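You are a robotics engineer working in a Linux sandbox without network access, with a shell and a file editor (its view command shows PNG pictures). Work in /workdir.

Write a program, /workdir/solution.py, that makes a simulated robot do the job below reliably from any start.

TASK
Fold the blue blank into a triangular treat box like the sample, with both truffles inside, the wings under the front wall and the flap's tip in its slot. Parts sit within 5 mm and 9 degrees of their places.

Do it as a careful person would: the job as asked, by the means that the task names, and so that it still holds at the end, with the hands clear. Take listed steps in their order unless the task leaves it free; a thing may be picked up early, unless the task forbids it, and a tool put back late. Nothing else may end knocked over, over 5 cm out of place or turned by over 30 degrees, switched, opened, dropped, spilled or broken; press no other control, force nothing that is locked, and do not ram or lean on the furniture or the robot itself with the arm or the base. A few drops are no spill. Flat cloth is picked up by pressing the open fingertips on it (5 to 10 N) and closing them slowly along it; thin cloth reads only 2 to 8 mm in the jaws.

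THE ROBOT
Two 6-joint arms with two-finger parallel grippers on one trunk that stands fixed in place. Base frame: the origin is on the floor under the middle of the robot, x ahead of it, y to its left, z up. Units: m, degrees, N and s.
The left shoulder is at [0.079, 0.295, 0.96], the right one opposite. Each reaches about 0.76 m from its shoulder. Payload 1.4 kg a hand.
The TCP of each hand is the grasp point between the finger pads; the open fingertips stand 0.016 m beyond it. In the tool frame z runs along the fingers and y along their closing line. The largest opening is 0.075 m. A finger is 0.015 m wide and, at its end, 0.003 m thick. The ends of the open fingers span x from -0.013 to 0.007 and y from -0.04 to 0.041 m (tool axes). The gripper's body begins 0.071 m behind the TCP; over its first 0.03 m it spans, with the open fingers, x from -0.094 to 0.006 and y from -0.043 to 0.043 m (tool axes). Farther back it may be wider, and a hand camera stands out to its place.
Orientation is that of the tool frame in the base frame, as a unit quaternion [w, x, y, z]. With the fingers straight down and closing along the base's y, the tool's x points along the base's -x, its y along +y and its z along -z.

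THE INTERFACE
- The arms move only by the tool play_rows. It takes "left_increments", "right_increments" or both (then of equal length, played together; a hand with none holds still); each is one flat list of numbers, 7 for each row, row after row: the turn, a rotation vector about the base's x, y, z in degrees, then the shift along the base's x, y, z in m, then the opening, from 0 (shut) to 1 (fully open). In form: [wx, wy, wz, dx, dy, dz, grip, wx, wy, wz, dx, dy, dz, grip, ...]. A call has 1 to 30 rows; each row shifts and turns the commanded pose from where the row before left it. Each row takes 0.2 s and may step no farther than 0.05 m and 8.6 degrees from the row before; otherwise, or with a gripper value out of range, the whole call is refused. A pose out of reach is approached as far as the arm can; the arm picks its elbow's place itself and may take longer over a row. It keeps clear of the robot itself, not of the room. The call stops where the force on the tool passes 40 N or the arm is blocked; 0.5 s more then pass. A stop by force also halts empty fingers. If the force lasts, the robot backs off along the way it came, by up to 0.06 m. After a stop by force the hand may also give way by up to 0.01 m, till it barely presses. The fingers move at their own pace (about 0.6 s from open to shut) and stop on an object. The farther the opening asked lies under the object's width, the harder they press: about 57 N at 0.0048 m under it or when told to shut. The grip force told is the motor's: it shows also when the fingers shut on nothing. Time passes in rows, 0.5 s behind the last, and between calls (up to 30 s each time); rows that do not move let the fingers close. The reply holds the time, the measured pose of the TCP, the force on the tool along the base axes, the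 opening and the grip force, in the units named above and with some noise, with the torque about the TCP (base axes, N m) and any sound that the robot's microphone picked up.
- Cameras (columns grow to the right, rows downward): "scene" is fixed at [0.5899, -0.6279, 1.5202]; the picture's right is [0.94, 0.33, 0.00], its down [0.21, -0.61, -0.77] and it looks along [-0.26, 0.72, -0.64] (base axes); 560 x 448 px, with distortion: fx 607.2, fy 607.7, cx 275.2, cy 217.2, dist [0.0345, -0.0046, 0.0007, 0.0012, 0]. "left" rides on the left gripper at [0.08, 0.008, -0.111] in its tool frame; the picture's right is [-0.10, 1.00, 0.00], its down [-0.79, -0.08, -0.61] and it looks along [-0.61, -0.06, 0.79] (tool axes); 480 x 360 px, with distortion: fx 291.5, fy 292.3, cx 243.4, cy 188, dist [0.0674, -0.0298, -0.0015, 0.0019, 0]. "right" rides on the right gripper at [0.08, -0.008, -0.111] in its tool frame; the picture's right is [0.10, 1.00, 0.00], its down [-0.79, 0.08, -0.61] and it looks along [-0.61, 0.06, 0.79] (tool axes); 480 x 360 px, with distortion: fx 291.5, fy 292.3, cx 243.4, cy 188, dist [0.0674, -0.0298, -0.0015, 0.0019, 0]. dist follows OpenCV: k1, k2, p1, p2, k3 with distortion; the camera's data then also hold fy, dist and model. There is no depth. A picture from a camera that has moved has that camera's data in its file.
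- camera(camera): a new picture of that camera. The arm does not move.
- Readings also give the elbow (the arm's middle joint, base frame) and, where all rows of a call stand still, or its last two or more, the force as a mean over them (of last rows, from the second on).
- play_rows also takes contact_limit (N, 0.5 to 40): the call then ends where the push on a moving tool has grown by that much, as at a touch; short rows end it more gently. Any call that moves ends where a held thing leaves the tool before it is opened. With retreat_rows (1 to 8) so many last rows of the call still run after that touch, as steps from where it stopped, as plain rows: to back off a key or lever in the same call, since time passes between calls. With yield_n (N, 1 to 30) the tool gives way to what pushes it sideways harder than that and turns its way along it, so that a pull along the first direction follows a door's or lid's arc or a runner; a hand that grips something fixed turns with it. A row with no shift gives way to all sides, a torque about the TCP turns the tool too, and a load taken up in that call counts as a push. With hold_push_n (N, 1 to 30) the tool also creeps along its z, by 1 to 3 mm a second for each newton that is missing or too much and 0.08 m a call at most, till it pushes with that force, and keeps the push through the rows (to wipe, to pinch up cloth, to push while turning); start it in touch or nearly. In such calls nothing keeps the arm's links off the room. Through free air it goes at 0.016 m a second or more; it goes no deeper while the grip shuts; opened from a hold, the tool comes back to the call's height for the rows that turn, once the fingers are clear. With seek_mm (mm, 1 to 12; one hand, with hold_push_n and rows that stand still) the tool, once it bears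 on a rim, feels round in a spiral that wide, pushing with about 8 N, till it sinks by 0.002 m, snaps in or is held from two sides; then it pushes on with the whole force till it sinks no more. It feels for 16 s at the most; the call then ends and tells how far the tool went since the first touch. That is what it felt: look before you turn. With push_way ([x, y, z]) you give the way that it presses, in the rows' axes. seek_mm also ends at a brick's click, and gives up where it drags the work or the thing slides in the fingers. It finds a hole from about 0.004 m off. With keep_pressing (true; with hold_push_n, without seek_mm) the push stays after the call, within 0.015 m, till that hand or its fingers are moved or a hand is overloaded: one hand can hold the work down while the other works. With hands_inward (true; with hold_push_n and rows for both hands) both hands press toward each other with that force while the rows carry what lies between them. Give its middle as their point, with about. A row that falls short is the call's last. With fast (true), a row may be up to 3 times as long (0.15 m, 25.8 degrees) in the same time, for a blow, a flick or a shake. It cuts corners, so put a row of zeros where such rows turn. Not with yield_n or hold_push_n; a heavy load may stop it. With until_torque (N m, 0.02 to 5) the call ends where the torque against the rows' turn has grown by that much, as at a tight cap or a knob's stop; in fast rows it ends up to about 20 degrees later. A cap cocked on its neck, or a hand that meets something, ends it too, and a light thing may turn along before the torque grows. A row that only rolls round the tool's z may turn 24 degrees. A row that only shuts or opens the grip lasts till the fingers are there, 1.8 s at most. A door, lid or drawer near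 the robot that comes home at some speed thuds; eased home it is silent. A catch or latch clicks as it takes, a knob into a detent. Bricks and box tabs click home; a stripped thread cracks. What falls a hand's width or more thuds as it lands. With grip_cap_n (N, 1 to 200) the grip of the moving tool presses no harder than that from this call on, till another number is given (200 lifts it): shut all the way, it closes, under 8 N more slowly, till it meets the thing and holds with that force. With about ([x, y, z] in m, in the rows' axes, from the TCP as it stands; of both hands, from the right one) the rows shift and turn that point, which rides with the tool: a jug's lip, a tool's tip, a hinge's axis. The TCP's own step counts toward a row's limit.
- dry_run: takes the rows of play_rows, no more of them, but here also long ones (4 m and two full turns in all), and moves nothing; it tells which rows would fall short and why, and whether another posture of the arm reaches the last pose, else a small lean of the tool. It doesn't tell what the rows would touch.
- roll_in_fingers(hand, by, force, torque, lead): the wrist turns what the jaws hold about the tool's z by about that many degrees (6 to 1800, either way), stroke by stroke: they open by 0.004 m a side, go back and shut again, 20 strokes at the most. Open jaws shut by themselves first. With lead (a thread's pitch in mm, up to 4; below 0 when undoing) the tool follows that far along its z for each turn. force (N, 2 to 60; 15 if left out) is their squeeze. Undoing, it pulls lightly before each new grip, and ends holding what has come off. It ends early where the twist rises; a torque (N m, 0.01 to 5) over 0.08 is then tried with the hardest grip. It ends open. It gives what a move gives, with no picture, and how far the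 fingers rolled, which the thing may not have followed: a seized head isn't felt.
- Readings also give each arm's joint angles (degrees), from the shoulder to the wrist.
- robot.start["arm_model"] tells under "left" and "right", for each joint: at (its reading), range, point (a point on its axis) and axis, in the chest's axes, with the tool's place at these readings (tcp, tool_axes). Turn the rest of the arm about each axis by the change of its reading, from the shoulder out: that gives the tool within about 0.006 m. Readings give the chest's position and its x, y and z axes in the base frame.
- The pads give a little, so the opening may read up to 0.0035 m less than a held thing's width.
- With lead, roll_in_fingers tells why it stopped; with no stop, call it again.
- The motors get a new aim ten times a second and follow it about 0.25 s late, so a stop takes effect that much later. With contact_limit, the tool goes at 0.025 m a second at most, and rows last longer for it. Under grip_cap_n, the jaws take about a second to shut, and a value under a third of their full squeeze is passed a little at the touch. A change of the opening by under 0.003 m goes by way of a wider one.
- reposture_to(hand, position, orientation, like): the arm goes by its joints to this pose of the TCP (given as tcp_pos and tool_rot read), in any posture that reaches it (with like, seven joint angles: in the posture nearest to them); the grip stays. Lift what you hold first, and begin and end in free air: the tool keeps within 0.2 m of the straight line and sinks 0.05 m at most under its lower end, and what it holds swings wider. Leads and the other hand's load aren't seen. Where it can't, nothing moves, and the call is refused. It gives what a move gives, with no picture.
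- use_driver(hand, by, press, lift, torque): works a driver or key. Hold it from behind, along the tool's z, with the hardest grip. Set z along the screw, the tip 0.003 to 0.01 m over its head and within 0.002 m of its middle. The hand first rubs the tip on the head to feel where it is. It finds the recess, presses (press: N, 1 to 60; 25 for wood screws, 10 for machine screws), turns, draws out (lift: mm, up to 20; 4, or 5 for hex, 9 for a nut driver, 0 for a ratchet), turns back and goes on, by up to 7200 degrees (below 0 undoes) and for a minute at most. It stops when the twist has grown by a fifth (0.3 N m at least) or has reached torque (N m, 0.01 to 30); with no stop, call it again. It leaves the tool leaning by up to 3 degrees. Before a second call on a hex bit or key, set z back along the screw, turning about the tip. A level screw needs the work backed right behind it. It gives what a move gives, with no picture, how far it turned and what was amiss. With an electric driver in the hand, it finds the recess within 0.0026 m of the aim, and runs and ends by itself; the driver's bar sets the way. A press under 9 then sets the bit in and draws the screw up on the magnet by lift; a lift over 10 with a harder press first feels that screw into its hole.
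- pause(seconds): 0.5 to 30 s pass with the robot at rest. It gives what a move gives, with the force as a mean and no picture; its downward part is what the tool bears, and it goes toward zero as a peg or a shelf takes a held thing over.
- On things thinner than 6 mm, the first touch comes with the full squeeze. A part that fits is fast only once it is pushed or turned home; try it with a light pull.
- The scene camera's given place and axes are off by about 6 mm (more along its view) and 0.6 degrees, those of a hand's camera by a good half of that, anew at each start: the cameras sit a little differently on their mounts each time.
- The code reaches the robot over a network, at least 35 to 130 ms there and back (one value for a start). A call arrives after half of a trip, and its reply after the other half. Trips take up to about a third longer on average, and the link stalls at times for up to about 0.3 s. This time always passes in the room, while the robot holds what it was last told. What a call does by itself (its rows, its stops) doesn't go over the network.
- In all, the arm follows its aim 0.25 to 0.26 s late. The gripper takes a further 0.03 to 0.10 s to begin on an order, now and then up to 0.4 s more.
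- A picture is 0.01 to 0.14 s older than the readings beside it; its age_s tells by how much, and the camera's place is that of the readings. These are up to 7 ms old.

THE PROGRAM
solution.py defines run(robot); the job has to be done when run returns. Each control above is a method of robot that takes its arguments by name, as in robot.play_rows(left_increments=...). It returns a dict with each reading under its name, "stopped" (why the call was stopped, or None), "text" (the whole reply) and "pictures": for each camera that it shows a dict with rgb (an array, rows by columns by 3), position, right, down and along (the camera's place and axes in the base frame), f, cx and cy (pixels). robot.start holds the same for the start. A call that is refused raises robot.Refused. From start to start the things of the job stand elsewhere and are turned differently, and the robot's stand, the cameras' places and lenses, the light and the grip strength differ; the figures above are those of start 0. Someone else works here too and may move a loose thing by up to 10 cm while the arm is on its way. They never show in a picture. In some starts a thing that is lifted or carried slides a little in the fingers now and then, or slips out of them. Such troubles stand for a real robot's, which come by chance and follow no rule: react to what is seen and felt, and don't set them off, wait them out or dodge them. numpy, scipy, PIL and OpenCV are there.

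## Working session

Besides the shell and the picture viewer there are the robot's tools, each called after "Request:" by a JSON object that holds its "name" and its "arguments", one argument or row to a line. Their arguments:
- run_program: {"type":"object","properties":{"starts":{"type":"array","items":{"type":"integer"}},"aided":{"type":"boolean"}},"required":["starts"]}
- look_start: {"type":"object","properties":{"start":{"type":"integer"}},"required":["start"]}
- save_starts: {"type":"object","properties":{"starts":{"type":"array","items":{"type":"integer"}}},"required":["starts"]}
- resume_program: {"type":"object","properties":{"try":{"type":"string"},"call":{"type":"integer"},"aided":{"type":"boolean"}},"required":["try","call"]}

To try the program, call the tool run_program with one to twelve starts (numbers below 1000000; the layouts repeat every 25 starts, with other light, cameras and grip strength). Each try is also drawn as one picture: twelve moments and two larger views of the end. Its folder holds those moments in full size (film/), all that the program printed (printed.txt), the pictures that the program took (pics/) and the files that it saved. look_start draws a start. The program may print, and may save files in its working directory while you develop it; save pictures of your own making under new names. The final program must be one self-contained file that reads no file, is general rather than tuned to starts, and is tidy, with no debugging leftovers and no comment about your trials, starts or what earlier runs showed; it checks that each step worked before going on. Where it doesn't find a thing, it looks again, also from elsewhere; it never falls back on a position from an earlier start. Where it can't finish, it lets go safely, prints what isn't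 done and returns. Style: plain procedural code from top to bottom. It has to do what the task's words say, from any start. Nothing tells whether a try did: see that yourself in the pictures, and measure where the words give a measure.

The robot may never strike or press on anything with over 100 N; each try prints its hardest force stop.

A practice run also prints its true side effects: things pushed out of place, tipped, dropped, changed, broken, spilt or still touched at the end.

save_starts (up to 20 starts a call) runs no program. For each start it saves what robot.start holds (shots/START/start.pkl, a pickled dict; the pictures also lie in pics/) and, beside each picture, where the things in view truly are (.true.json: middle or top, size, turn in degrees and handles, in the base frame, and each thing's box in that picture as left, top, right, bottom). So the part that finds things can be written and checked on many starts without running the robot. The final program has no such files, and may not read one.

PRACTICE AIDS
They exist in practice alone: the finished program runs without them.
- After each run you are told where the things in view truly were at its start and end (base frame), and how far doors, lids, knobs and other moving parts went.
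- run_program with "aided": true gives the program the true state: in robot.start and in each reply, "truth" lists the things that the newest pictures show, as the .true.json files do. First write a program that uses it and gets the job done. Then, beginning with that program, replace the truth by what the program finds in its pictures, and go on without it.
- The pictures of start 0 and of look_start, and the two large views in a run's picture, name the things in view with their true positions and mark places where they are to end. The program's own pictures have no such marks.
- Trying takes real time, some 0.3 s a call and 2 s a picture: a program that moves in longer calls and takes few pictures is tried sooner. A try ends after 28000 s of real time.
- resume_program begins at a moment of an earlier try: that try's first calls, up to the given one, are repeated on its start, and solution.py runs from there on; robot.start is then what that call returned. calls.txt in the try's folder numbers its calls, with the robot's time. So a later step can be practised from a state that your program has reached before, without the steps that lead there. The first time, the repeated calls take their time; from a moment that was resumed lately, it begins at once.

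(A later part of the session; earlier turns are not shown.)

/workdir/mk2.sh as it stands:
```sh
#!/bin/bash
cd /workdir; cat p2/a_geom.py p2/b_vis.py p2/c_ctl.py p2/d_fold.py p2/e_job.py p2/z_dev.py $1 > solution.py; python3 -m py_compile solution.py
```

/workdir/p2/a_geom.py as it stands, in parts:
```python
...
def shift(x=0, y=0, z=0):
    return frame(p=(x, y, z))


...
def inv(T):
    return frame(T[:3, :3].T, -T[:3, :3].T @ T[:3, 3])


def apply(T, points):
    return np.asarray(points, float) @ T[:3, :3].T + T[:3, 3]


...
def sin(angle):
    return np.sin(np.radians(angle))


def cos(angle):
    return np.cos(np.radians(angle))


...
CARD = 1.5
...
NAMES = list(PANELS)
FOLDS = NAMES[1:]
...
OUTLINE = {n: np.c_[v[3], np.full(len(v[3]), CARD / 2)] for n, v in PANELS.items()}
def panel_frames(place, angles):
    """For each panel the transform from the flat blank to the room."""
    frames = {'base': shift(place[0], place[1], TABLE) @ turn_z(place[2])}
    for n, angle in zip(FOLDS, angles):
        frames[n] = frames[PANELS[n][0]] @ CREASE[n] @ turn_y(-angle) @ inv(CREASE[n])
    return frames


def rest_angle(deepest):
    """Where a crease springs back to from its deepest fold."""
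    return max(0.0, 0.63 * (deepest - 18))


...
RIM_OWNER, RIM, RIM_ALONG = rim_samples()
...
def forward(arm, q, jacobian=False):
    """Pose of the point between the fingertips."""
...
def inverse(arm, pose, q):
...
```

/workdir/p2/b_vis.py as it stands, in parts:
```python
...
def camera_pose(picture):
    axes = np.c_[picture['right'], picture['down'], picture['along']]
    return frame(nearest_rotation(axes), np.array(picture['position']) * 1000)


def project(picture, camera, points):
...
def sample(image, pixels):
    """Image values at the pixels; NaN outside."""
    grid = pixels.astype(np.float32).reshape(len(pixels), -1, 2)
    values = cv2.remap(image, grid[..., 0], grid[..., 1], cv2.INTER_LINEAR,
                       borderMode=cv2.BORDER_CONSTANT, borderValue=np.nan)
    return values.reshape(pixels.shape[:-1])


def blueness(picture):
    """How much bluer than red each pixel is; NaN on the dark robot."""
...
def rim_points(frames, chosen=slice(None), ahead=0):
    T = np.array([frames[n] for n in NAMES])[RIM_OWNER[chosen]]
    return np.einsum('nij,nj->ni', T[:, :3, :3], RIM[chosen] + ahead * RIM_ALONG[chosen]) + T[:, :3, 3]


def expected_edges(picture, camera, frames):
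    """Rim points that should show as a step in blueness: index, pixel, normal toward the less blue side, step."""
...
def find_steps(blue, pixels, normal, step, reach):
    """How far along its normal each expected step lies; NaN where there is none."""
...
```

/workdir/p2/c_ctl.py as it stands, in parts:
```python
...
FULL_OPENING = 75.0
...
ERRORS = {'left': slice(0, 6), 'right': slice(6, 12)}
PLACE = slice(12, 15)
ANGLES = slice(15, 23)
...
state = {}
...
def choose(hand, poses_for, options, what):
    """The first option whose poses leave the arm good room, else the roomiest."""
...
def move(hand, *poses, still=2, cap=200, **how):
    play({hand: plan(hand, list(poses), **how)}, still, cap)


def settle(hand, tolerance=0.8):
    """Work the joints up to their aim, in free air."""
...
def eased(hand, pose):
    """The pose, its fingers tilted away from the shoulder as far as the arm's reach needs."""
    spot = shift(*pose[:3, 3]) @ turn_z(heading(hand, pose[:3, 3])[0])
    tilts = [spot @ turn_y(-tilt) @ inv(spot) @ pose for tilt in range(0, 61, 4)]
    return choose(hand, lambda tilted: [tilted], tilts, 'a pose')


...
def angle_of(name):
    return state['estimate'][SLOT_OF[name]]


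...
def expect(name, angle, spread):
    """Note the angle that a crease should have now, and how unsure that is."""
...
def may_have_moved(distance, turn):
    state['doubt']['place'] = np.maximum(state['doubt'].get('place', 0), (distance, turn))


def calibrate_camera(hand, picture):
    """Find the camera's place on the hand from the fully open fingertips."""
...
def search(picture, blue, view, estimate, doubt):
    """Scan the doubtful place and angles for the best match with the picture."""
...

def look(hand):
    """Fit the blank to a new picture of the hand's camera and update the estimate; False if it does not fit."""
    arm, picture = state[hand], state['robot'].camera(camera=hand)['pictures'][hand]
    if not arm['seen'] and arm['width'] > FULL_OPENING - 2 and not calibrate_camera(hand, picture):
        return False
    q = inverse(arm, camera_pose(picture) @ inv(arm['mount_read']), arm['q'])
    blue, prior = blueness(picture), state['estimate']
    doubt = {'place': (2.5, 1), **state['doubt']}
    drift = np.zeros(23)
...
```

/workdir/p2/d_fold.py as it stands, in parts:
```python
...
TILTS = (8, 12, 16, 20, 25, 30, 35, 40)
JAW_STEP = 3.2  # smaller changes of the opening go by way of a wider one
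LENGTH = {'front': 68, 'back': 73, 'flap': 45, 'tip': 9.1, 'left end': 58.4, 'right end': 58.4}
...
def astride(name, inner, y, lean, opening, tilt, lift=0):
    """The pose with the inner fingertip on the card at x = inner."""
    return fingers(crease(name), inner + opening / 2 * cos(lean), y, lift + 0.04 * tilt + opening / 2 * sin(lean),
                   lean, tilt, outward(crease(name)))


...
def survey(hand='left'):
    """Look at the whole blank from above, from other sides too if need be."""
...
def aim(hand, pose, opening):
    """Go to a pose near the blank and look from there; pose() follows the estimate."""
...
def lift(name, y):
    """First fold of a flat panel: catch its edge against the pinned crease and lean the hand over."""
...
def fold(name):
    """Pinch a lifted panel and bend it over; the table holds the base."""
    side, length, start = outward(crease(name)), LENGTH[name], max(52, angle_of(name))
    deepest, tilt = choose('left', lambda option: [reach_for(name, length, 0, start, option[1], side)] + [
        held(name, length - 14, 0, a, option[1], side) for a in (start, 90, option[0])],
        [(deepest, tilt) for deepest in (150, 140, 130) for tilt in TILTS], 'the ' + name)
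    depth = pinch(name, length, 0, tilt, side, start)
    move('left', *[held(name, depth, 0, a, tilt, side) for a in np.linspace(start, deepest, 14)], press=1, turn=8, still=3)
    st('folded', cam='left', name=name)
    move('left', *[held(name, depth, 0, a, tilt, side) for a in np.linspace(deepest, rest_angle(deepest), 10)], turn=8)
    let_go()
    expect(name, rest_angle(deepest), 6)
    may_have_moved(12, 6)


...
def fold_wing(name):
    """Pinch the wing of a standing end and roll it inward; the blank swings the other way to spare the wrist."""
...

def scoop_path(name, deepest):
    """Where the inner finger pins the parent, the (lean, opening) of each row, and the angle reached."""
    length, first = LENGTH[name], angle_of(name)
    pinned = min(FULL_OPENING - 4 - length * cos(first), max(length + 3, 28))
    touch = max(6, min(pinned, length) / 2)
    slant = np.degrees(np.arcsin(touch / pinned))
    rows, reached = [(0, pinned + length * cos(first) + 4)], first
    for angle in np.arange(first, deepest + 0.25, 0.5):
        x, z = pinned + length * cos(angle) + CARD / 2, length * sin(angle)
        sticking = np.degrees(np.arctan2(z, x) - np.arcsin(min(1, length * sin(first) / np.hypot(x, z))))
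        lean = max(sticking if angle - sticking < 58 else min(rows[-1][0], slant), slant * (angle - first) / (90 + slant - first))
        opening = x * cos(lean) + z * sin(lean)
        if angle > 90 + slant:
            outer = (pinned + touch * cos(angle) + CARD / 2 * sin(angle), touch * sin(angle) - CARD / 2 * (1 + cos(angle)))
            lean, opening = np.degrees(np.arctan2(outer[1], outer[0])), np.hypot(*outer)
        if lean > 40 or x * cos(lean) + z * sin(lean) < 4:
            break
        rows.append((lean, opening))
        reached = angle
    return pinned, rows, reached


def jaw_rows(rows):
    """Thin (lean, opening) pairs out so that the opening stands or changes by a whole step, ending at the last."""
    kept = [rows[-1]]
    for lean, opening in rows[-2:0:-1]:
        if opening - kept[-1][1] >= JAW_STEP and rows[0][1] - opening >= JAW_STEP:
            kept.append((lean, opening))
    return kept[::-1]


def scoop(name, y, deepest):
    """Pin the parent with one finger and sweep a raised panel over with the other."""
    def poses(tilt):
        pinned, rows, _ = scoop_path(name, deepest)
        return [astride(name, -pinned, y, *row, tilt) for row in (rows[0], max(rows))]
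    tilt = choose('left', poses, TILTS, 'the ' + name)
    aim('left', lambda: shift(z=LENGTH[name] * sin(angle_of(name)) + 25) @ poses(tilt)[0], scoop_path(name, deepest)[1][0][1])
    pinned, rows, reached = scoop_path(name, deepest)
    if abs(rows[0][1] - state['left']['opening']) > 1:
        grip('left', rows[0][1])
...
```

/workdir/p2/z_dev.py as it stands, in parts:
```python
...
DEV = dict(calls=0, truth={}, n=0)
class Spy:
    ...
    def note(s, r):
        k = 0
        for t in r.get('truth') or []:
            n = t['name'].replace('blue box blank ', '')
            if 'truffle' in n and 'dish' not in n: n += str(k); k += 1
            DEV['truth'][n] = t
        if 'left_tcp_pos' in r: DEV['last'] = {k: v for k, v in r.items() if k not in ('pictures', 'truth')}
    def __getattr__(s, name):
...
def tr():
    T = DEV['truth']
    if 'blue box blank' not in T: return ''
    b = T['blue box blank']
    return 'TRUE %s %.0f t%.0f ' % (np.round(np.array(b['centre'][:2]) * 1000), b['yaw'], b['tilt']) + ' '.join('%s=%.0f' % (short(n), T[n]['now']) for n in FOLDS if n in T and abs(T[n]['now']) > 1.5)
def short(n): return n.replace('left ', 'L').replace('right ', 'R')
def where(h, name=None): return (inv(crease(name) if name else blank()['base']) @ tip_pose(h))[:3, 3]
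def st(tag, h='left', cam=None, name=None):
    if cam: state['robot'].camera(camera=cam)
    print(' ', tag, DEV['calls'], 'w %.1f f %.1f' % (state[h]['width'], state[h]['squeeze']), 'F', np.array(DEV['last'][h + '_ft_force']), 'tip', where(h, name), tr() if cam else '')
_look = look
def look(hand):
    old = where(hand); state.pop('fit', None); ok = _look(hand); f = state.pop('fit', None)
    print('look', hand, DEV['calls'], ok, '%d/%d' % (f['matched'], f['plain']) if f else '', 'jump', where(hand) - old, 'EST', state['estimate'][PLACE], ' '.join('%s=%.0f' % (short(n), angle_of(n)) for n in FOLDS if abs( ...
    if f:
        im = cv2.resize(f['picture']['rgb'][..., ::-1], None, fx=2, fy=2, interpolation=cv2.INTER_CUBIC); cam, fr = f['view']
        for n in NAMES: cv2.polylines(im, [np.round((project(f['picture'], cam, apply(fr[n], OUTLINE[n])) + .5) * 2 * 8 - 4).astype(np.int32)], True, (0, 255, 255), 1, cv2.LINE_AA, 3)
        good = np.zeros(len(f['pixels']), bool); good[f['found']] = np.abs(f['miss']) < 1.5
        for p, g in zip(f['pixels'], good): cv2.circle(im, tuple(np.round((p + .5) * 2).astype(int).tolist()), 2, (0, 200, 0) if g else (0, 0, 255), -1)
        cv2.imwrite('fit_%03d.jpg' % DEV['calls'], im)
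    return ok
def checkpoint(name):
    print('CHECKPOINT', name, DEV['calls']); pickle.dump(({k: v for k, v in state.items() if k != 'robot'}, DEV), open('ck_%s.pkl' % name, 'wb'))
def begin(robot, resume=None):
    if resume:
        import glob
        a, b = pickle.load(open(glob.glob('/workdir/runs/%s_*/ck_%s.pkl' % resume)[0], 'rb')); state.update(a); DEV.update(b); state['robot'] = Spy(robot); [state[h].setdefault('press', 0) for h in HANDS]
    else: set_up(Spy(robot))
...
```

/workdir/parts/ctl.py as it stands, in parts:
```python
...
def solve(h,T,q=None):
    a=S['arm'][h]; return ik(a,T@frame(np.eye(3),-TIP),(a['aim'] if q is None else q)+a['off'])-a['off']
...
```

```bash
cd /workdir
python - <<'EOF'
s=open('p2/d_fold.py').read()
a=s.index('def scoop_path(')
s=s[:a]+'''def scoop_path(name, deepest):
    """Where the inner finger pins the parent, the (lean, opening) of each row, and the angle reached."""
    length, first = LENGTH[name], angle_of(name)
    pinned = min(FULL_OPENING - 4 - length * cos(first), max(length + 3, 28))
    deepest = min(deepest, np.degrees(np.arccos(max(-1, (1 - pinned) / length))))
    keys = [(2, pinned + max(0, length * cos(first)) + 4)]
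    for angle in np.arange(first + 10, 100, 10):
        x, z = pinned + length * cos(angle), length * sin(angle)
        lean = np.degrees(np.arctan2(z, x) - np.arcsin(length * sin(first) / np.hypot(x, z)))
        if first < 55 and angle - lean < 62:
            keys.append((lean, x * cos(lean) + z * sin(lean) - 2))
    touch = max(6, min(pinned, length) / 2)
    for x, z in ((0, min(12, length / 2)), (touch * cos(deepest), touch * sin(deepest) + CARD / 2)):
        keys.append((np.degrees(np.arctan2(z, pinned + x)), np.hypot(z, pinned + x)))
    leans, openings = np.array(keys[::-1]).T
    steps = np.linspace(openings[-1], openings[0], 1 + max(2, int((openings[-1] - openings[0]) / JAW_STEP)))
    return pinned, list(zip(np.interp(steps, np.maximum.accumulate(openings), leans), steps)), deepest


def scoop(name, y, deepest):
    """Pin the parent with one finger and sweep a raised panel over with the other."""
    def poses(tilt):
        pinned, rows, _ = scoop_path(name, deepest)
        return [astride(name, -pinned, y, *row, tilt) for row in (rows[0], max(rows))]
    tilt = choose('left', poses, TILTS, 'the ' + name)
    aim('left', lambda: shift(z=LENGTH[name] * sin(angle_of(name)) + 25) @ poses(tilt)[0], FULL_OPENING)
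    pinned, rows, reached = scoop_path(name, deepest)
    path, openings = [astride(name, -pinned, y, *row, tilt) for row in rows], [row[1] for row in rows]
    move('left', shift(z=6) @ path[0], opening=openings[0], step=12)
    settle('left')
    move('left', path[0], press=10, still=1)
    st('pinned %.0f reach %.0f' % (pinned, reached), name=name)
    move('left', *path[1:], opening=openings[1:], press=10, turn=4, still=4, cap=6)
    st('scooped', cam='left', name=name)
    move('left', *path[-3::-2], path[0], opening=openings[-3::-2] + openings[:1], press=10, turn=8, still=1)
    move('left', eased('left', shift(z=LENGTH[name] + 10) @ path[0]), still=0)
    expect(name, max(angle_of(name), rest_angle(reached)), 6)
    may_have_moved(6, 3)


'''
s=s.replace("for deepest in (150, 140, 130) for tilt","for deepest in (142, 130) for tilt").replace("JAW_STEP = 3.2","JAW_STEP = 3.5")
open('p2/d_fold.py','w').write(s)
s=open('p2/a_geom.py').read().replace("0.63 * (deepest - 18)","0.61 * (deepest - 18)")
open('p2/a_geom.py','w').write(s)

s=open('p2/c_ctl.py').read()
a=s.index('def look(hand):')
s=s[:a]+'''def fit_picture(hand, picture, doubt):
    """The estimate and covariance that fit the picture, and per panel how many plain edge points match and show."""
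    arm, blue, prior = state[hand], blueness(picture), state['estimate']
    q = inverse(arm, camera_pose(picture) @ inv(arm['mount_read']), arm['q'])
    drift = np.zeros(23)
    drift[ERRORS[hand]] = 0.15, 0.15, 0.15, 0.6, 0.4, 0.3
    drift[PLACE] = np.array(doubt['place'])[[0, 0, 1]] / 2 if 'place' in doubt else 0.2
    drift[ANGLES] = [doubt.get(n, 0.5) for n in FOLDS]
    information = np.linalg.inv(state['covariance'] + np.diag(drift ** 2))

    def view(x):
        return forward(arm, q + np.radians(x[ERRORS[hand]])) @ arm['mount'], panel_frames(x[PLACE], x[ANGLES])

    def across(x):
        camera, frames = view(x)
        return (project(picture, camera, rim_points(frames, index[found])) * normal[found]).sum(1)

    scan = np.maximum(doubt.get('place', 0), (2.5, 1) if arm['seen'] else (45, 10))
    x = search(picture, blue, view, prior, {**doubt, 'place': scan})
    for reach in (9, 6, 4, 3, 3) if scan[0] < 40 else (20, 14, 9, 6, 4, 3, 3):
        index, pixels, normal, step = expected_edges(picture, *view(x))
        offset = find_steps(blue, pixels, normal, step, reach) if len(index) else np.zeros(0)
        found = np.isfinite(offset)
        if found.sum() < 20:
            return None
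        here = across(x)
        J = np.stack([across(x + d) - here for d in np.eye(23) * 0.01], 1) / 0.01
        change = np.zeros(23)
        for _ in range(5):
            miss = offset[found] - J @ change
            weight = step[found] ** 2 / (1 + (miss * 4 / reach) ** 2) / (reach / 1.5) ** 2
            change = np.linalg.solve(information + (J.T * weight) @ J, (J.T * weight) @ offset[found] + information @ (prior - x))
        x = x + change
    plain = (step == 1) & np.isfinite(sample(blue, pixels + 4 * normal) + sample(blue, pixels - 4 * normal))
    matched = np.bincount(RIM_OWNER[index[found][plain[found] & (np.abs(miss) < 1.5)]], minlength=len(NAMES))
    shown = np.bincount(RIM_OWNER[index[plain]], minlength=len(NAMES))
    state['fits'] = state.get('fits', []) + [dict(x=x, view=view(x), picture=picture, pixels=pixels, found=found, miss=miss, matched=matched, shown=shown)]
    return dict(estimate=x, covariance=np.linalg.inv(information + (J.T * weight) @ J), matched=matched, shown=shown)


def look(hand):
    """Fit the blank to a new picture of the hand's camera and update the estimate; False if it does not fit."""
    arm, picture = state[hand], state['robot'].camera(camera=hand)['pictures'][hand]
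    if not arm['seen'] and arm['width'] > FULL_OPENING - 2 and not calibrate_camera(hand, picture):
        return False
    fit = fit_picture(hand, picture, state['doubt'])
    if fit is None:
        return False
    astray = [n for n, matched, shown in zip(NAMES, fit['matched'], fit['shown']) if shown > 2 * matched + 3 and n in FOLDS]
    if astray:
        again = fit_picture(hand, picture, {**state['doubt'], **dict.fromkeys(astray, 25)})
        if again and (2 * again['matched'] - again['shown']).sum() > (2 * fit['matched'] - fit['shown']).sum() + 6:
            fit = again
    if fit['matched'].sum() < max(25, 0.75 * fit['shown'].sum()):
        return False
    state.update(estimate=fit['estimate'], covariance=fit['covariance'], doubt={})
    arm['seen'] = True
    return True


'''
open('p2/c_ctl.py','w').write(s)

s=open('p2/z_dev.py').read()
a=s.index('def look(hand):'); b=s.index('def checkpoint(')
s=s[:a]+'''def draw_fit(f):
    im = cv2.resize(f['picture']['rgb'][..., ::-1], None, fx=2, fy=2, interpolation=cv2.INTER_CUBIC); cam, fr = f['view']
    for n in NAMES: cv2.polylines(im, [np.round((project(f['picture'], cam, apply(fr[n], OUTLINE[n])) + .5) * 2 * 8 - 4).astype(np.int32)], True, (0, 255, 255), 1, cv2.LINE_AA, 3)
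    good = np.zeros(len(f['pixels']), bool); good[f['found']] = np.abs(f['miss']) < 1.5
    for p, g in zip(f['pixels'], good): cv2.circle(im, tuple(np.round((p + .5) * 2).astype(int).tolist()), 2, (0, 200, 0) if g else (0, 0, 255), -1)
    return im
def errs():
    T = DEV['truth']
    return ' '.join('%s%+.0f' % (short(n), angle_of(n) - T[n]['now']) for n in FOLDS if n in T and abs(angle_of(n) - T[n]['now']) > 2.5)
def look(hand):
    import copy, gzip
    old = where(hand); state.pop('fits', None); before = copy.deepcopy({k: v for k, v in state.items() if k != 'robot'})
    ok = _look(hand); fits = state.pop('fits', [])
    f = ([f for f in fits if f['x'] is state['estimate']] or fits or [None])[-1]
    print('L' + hand[0], DEV['calls'], ok, '%d/%d' % (f['matched'].sum(), f['shown'].sum()) if f else '', 'x2' * (len(fits) > 1), 'j', where(hand) - old, np.round(state['estimate'][PLACE]).astype(int),
          tr() or ' '.join('%s=%.0f' % (short(n), angle_of(n)) for n in FOLDS if abs(angle_of(n)) > 1.5), 'ERR ' + errs() if errs() else '')
    if f: cv2.imwrite('fit_%03d.jpg' % DEV['calls'], draw_fit(f))
    pickle.dump((hand, before, DEV['pic'], DEV['truth']), gzip.open('look_%03d.pkl' % DEV['calls'], 'wb', 1))
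    return ok
'''+s[b:]
s=s.replace("        if 'left_tcp_pos' in r:","        if r.get('pictures'): DEV['pic'] = r['pictures']\n        if 'left_tcp_pos' in r:")
s=s.replace("return 'TRUE %s %.0f t%.0f ' % (np.round(np.array(b['centre'][:2]) * 1000), b['yaw'], b['tilt'])","return 'T %.0f %.0f %.0f %s' % (*np.array(b['centre'][:2]) * 1000, b['yaw'], 't%.0f ' % b['tilt'] if b['tilt'] > .9 else '')")
s=s.replace("state.pop('fit', None)\n    T =","state.pop('fits', None)\n    T =")
open('p2/z_dev.py','w').write(s)
EOF
cat > e12.py <<'EOF'
def run(robot):
    begin(robot, ('038', 'presented'))
    for n in ('left end', 'right end'):
        lift(n, 0); survey()
    for n in ('left end', 'right end'):
        fold(n); survey()
    checkpoint('folded')
    for n in ('left end', 'right end') * 3:
        if angle_of(n) < 86:
            scoop(n, 0, 170); survey()
    checkpoint('ends')
    for n in ('right wing', 'left wing'):
        fold_wing(n); survey()
    checkpoint('wings')
EOF
./mk2.sh e12.py
```

```text
(no output)
```

Request:
{"name": "resume_program", "arguments": {
  "try": "runs/038_start3",
  "call": 16,
  "aided": true
}}

```text
start 3: the program crashed; ended at 254 s after 137 calls; force stops 0; side effects: none; picture: runs/039_start3/film.png
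truly, at the start (base frame, m): blue box blank middle [0.49, 0.089, 0.751], turned 5.0 degrees; gold truffle middle [0.424, -0.15, 0.764], turned -84.0 degrees; gold truffle middle [0.43, -0.208, 0.764], turned -84.0 degrees; ruler middle [0.42, -0.58, 0.751], turned -10.0 degrees; finished sample box middle [0.481, 0.365, 0.782], turned -120.0 degrees; blue box blank tip middle [0.476, 0.244, 0.751], turned to 0.0 degrees (shut 90.0, open 0.0); kitchen scale tare button middle [0.604, -0.615, 0.769], slid to -0.0 (shut 0.0, open 0.002); blue box blank flap middle [0.479, 0.213, 0.751], turned to 0.0 degrees (shut 120.0, open 0.0); long blue card offcut middle [0.611, 0.371, 0.75], its own corners [[0.585, 0.423, 0.75], [0.61, 0.332, 0.75], [0.636, 0.356, 0.75], [0.636, 0.356, 0.75]], 100% lying open; blue box blank back middle [0.484, 0.16, 0.751], turned to 0.0 degrees (shut 120.0, open 0.0); kitchen scale middle [0.69, -0.56, 0.759], turned -90.0 degrees; blue box blank left end middle [0.421, 0.083, 0.751], turned to 0.0 degrees (shut 90.0, open 0.0); truffle dish middle [0.427, -0.179, 0.754], turned -84.0 degrees
truly, at the end (base frame, m): blue box blank middle [0.505, 0.117, 0.751], turned 10.0 degrees; gold truffle middle [0.424, -0.15, 0.764], turned -84.0 degrees; gold truffle middle [0.43, -0.208, 0.764], turned -84.0 degrees; blue box blank left wing middle [0.461, 0.083, 0.783], turned to 0.1 degrees (shut 90.0, open 0.0); blue box blank right wing middle [0.553, 0.099, 0.783], turned to 22.1 degrees (shut 90.0, open 0.0); blue box blank left end middle [0.456, 0.109, 0.77], turned to 92.0 degrees (shut 90.0, open 0.0); blue box blank front middle [0.516, 0.049, 0.756], turned to 9.6 degrees (shut 120.0, open 0.0); blue box blank right end middle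 [0.553, 0.126, 0.77], turned to 92.2 degrees (shut 90.0, open 0.0); blue box blank back middle [0.492, 0.187, 0.751], turned to 0.1 degrees (shut 120.0, open 0.0); ruler middle [0.42, -0.58, 0.751], turned -10.0 degrees; base of the mint box middle [0.673, 0.093, 0.774], turned to -0.0 degrees (shut 0.0, open 19.0); blue box blank flap middle [0.483, 0.239, 0.751], turned to 0.0 degrees (shut 120.0, open 0.0); front of the mint box middle [0.696, 0.071, 0.78], turned to -0.0 degrees (shut 0.0, open 19.0); blue box blank tip middle [0.478, 0.27, 0.751], turned to -0.0 degrees (shut 90.0, open 0.0); right front gusset of the mint box middle [0.697, 0.045, 0.767], turned to 0.0 degrees (shut 0.0, open -90.0); lid flap of the mint box middle [0.709, 0.066, 0.77], turned to -0.0 degrees (shut 0.0, open 130.0)
truly, parts that move: blue box blank tip turns from 90 (shut) to 0 (open) degrees: 0 at the start, 0 to 0 on the way, -0 at the end; kitchen scale tare button slides from 0 (shut) to 2 (open) mm: -0 at the start, -0 to -0 on the way, -0 at the end; blue box blank flap turns from 120 (shut) to 0 (open) degrees: 0 at the start, 0 to 0 on the way, 0 at the end; blue box blank back turns from 120 (shut) to 0 (open) degrees: 0 at the start, 0 to 0.6 on the way, 0.1 at the end; blue box blank left end turns from 90 (shut) to 0 (open) degrees: 0 at the start, 0 to 167.4 on the way, 92 at the end; blue box blank right end turns from 90 (shut) to 0 (open) degrees: 0 at the start, 0 to 166.2 on the way, 92.2 at the end; blue box blank right wing turns from 90 (shut) to 0 (open) degrees: 0 at the start, -3.6 to 45 on the way, 22.1 at the end; blue box blank front turns from 120 (shut) to 0 (open) degrees: 0 at the start, 0 to 25.2 on the way, 9.6 at the end
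d=155
Ll 91 True 146/148  j [-1.8 -0.2  1.1] [500  83  52] T 499 73 52 Rend=75 Lend=85 
Ll 93 True 137/139  j [-0.8  0.1  0.3] [501  84  52] T 499 73 52 Rend=75 Lend=85 
  pinned 56 reach 160 99 w 74.8 f 0.1 F [-7.6  4.  12.3] tip [-17.9   0.3   0.3] 
  scooped 101 w 30.4 f 0.0 F [ 2.6 -0.1  6.3] tip [-38.3  -0.2   6.1] T 501 76 52 Rend=155 Lend=85
Ll 105 True 144/145  j [ 2.4  1.3 -1.2] [500  82  52] T 499 74 52 Rend=85 Lend=84 
Ll 107 True 141/145  j [-0.9 -0.9 -0.3] [500  82  52] T 499 74 52 Rend=85 Lend=84 
  pinned 61 reach 170 113 w 70.8 f 0.1 F [ 1.3 -1.5 11.2] tip [-28.2  -1.4  -1.9] 
  scooped 115 w 34.0 f 2.9 F [-6.8  0.6 10.1] tip [-44.4  -1.9   0.8] T 498 72 52 Rend=85 Lend=167 Lwing=-9
Ll 119 True 133/136  j [-4.2 -0.4  0.9] [503  84  53] T 500 75 52 Rend=84 Lend=93 
Ll 121 True 119/123  j [-0.3 -0.3  0.3] [502  84  52] T 500 75 52 Rend=84 Lend=93 
  pinned 61 reach 170 127 w 70.8 f 0.1 F [-1.9  2.6 10.6] tip [-25.6   0.4   0.6] 
  scooped 129 w 33.6 f 1.0 F [ 6.  -2.3  8.5] tip [-43.3  -0.3   3.1] T 502 77 52 Rend=166 Lend=93 Rwing=-4
Ll 133 True 133/136  j [ 4.7  1.7 -0.4] [502  81  53] T 500 74 52 Rend=92 Lend=93 
CHECKPOINT ends 133
Ll 135 True 95/95  j [-2.7  0.9  0.2] [502  81  52] T 500 74 52 Rend=92 Lend=93 
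  around 138 w 16.4 f 0.1 F [-7.   2.1  0.5] tip [14.1  7.9  0.1] T 500 74 52 Rend=92 Lend=93
  pinched 140 w 0.2 f 47.8 F [-3.1  2.1  0.9] tip [14.5  7.9  0.5] T 502 76 52 Rend=92 Lend=93
  rolled 142 w 0.2 f 48.3 F [ 4.7 -3.3  2.2] tip [-20.5  23.   23.8] T 481 126 18 t25 front=25 Rend=120 Lend=93 Rwing=45
Ll 147 False   j [0. 0. 0.] [502  81  52] T 505 117 10 front=10 Rend=92 Lend=92 Rwing=22 ERR front-8 Rwing+51
Ll 149 False 32/100 x2 j [0. 0. 0.] [502  81  52] T 505 117 10 front=10 Rend=92 Lend=92 Rwing=22 ERR front-8 Rwing+51
Ll 151 False 21/119 x2 j [0. 0. 0.] [502  81  52] T 505 117 10 front=10 Rend=92 Lend=92 Rwing=22 ERR front-8 Rwing+51
Ll 153 False   j [0. 0. 0.] [502  81  52] T 505 117 10 front=10 Rend=92 Lend=92 Rwing=22 ERR front-8 Rwing+51
Traceback (most recent call last):
  File "solution.py", line 1031, in run
    fold_wing(n); survey()
                  ~~~~~~^^
  File "solution.py", line 670, in survey
    raise Trouble('the blank is not to be seen')
<run_path>.Trouble: the blank is not to be seen
```

```bash
cd /workdir && ls && wc -l p2/*.py && cat mk2.sh out.sh
```

```text
__pycache__
a.png
an1.py
an2.py
an3.py
an4.py
an5.py
an6.py
an7.py
b.png
ba.py
e1.py
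e10.py
e11.py
e12.py
e13.py
e2.py
e3.py
e4.py
e5.py
geo.py
lib_dev.py
m0.png
m12.png
m18.png
m6.png
mk.sh
mk2.sh
mock.py
mock2.py
obs.pkl
out.sh
p2
parts
pics
rect.py
runs
shots
show.py
solution.py
start0
top.py
  174 p2/a_geom.py
  135 p2/b_vis.py
  323 p2/c_ctl.py
  270 p2/d_fold.py
   45 p2/e_job.py
   71 p2/z_dev.py
 1018 total
#!/bin/bash
cd /workdir; cat p2/a_geom.py p2/b_vis.py p2/c_ctl.py p2/d_fold.py p2/e_job.py p2/z_dev.py $1 > solution.py; python3 -m py_compile solution.py
#!/bin/bash
d=$(ls -d /workdir/runs/* | tail -${2:-1} | head -1); echo $d; cut -c1-${1:-190} $d/printed.txt
```

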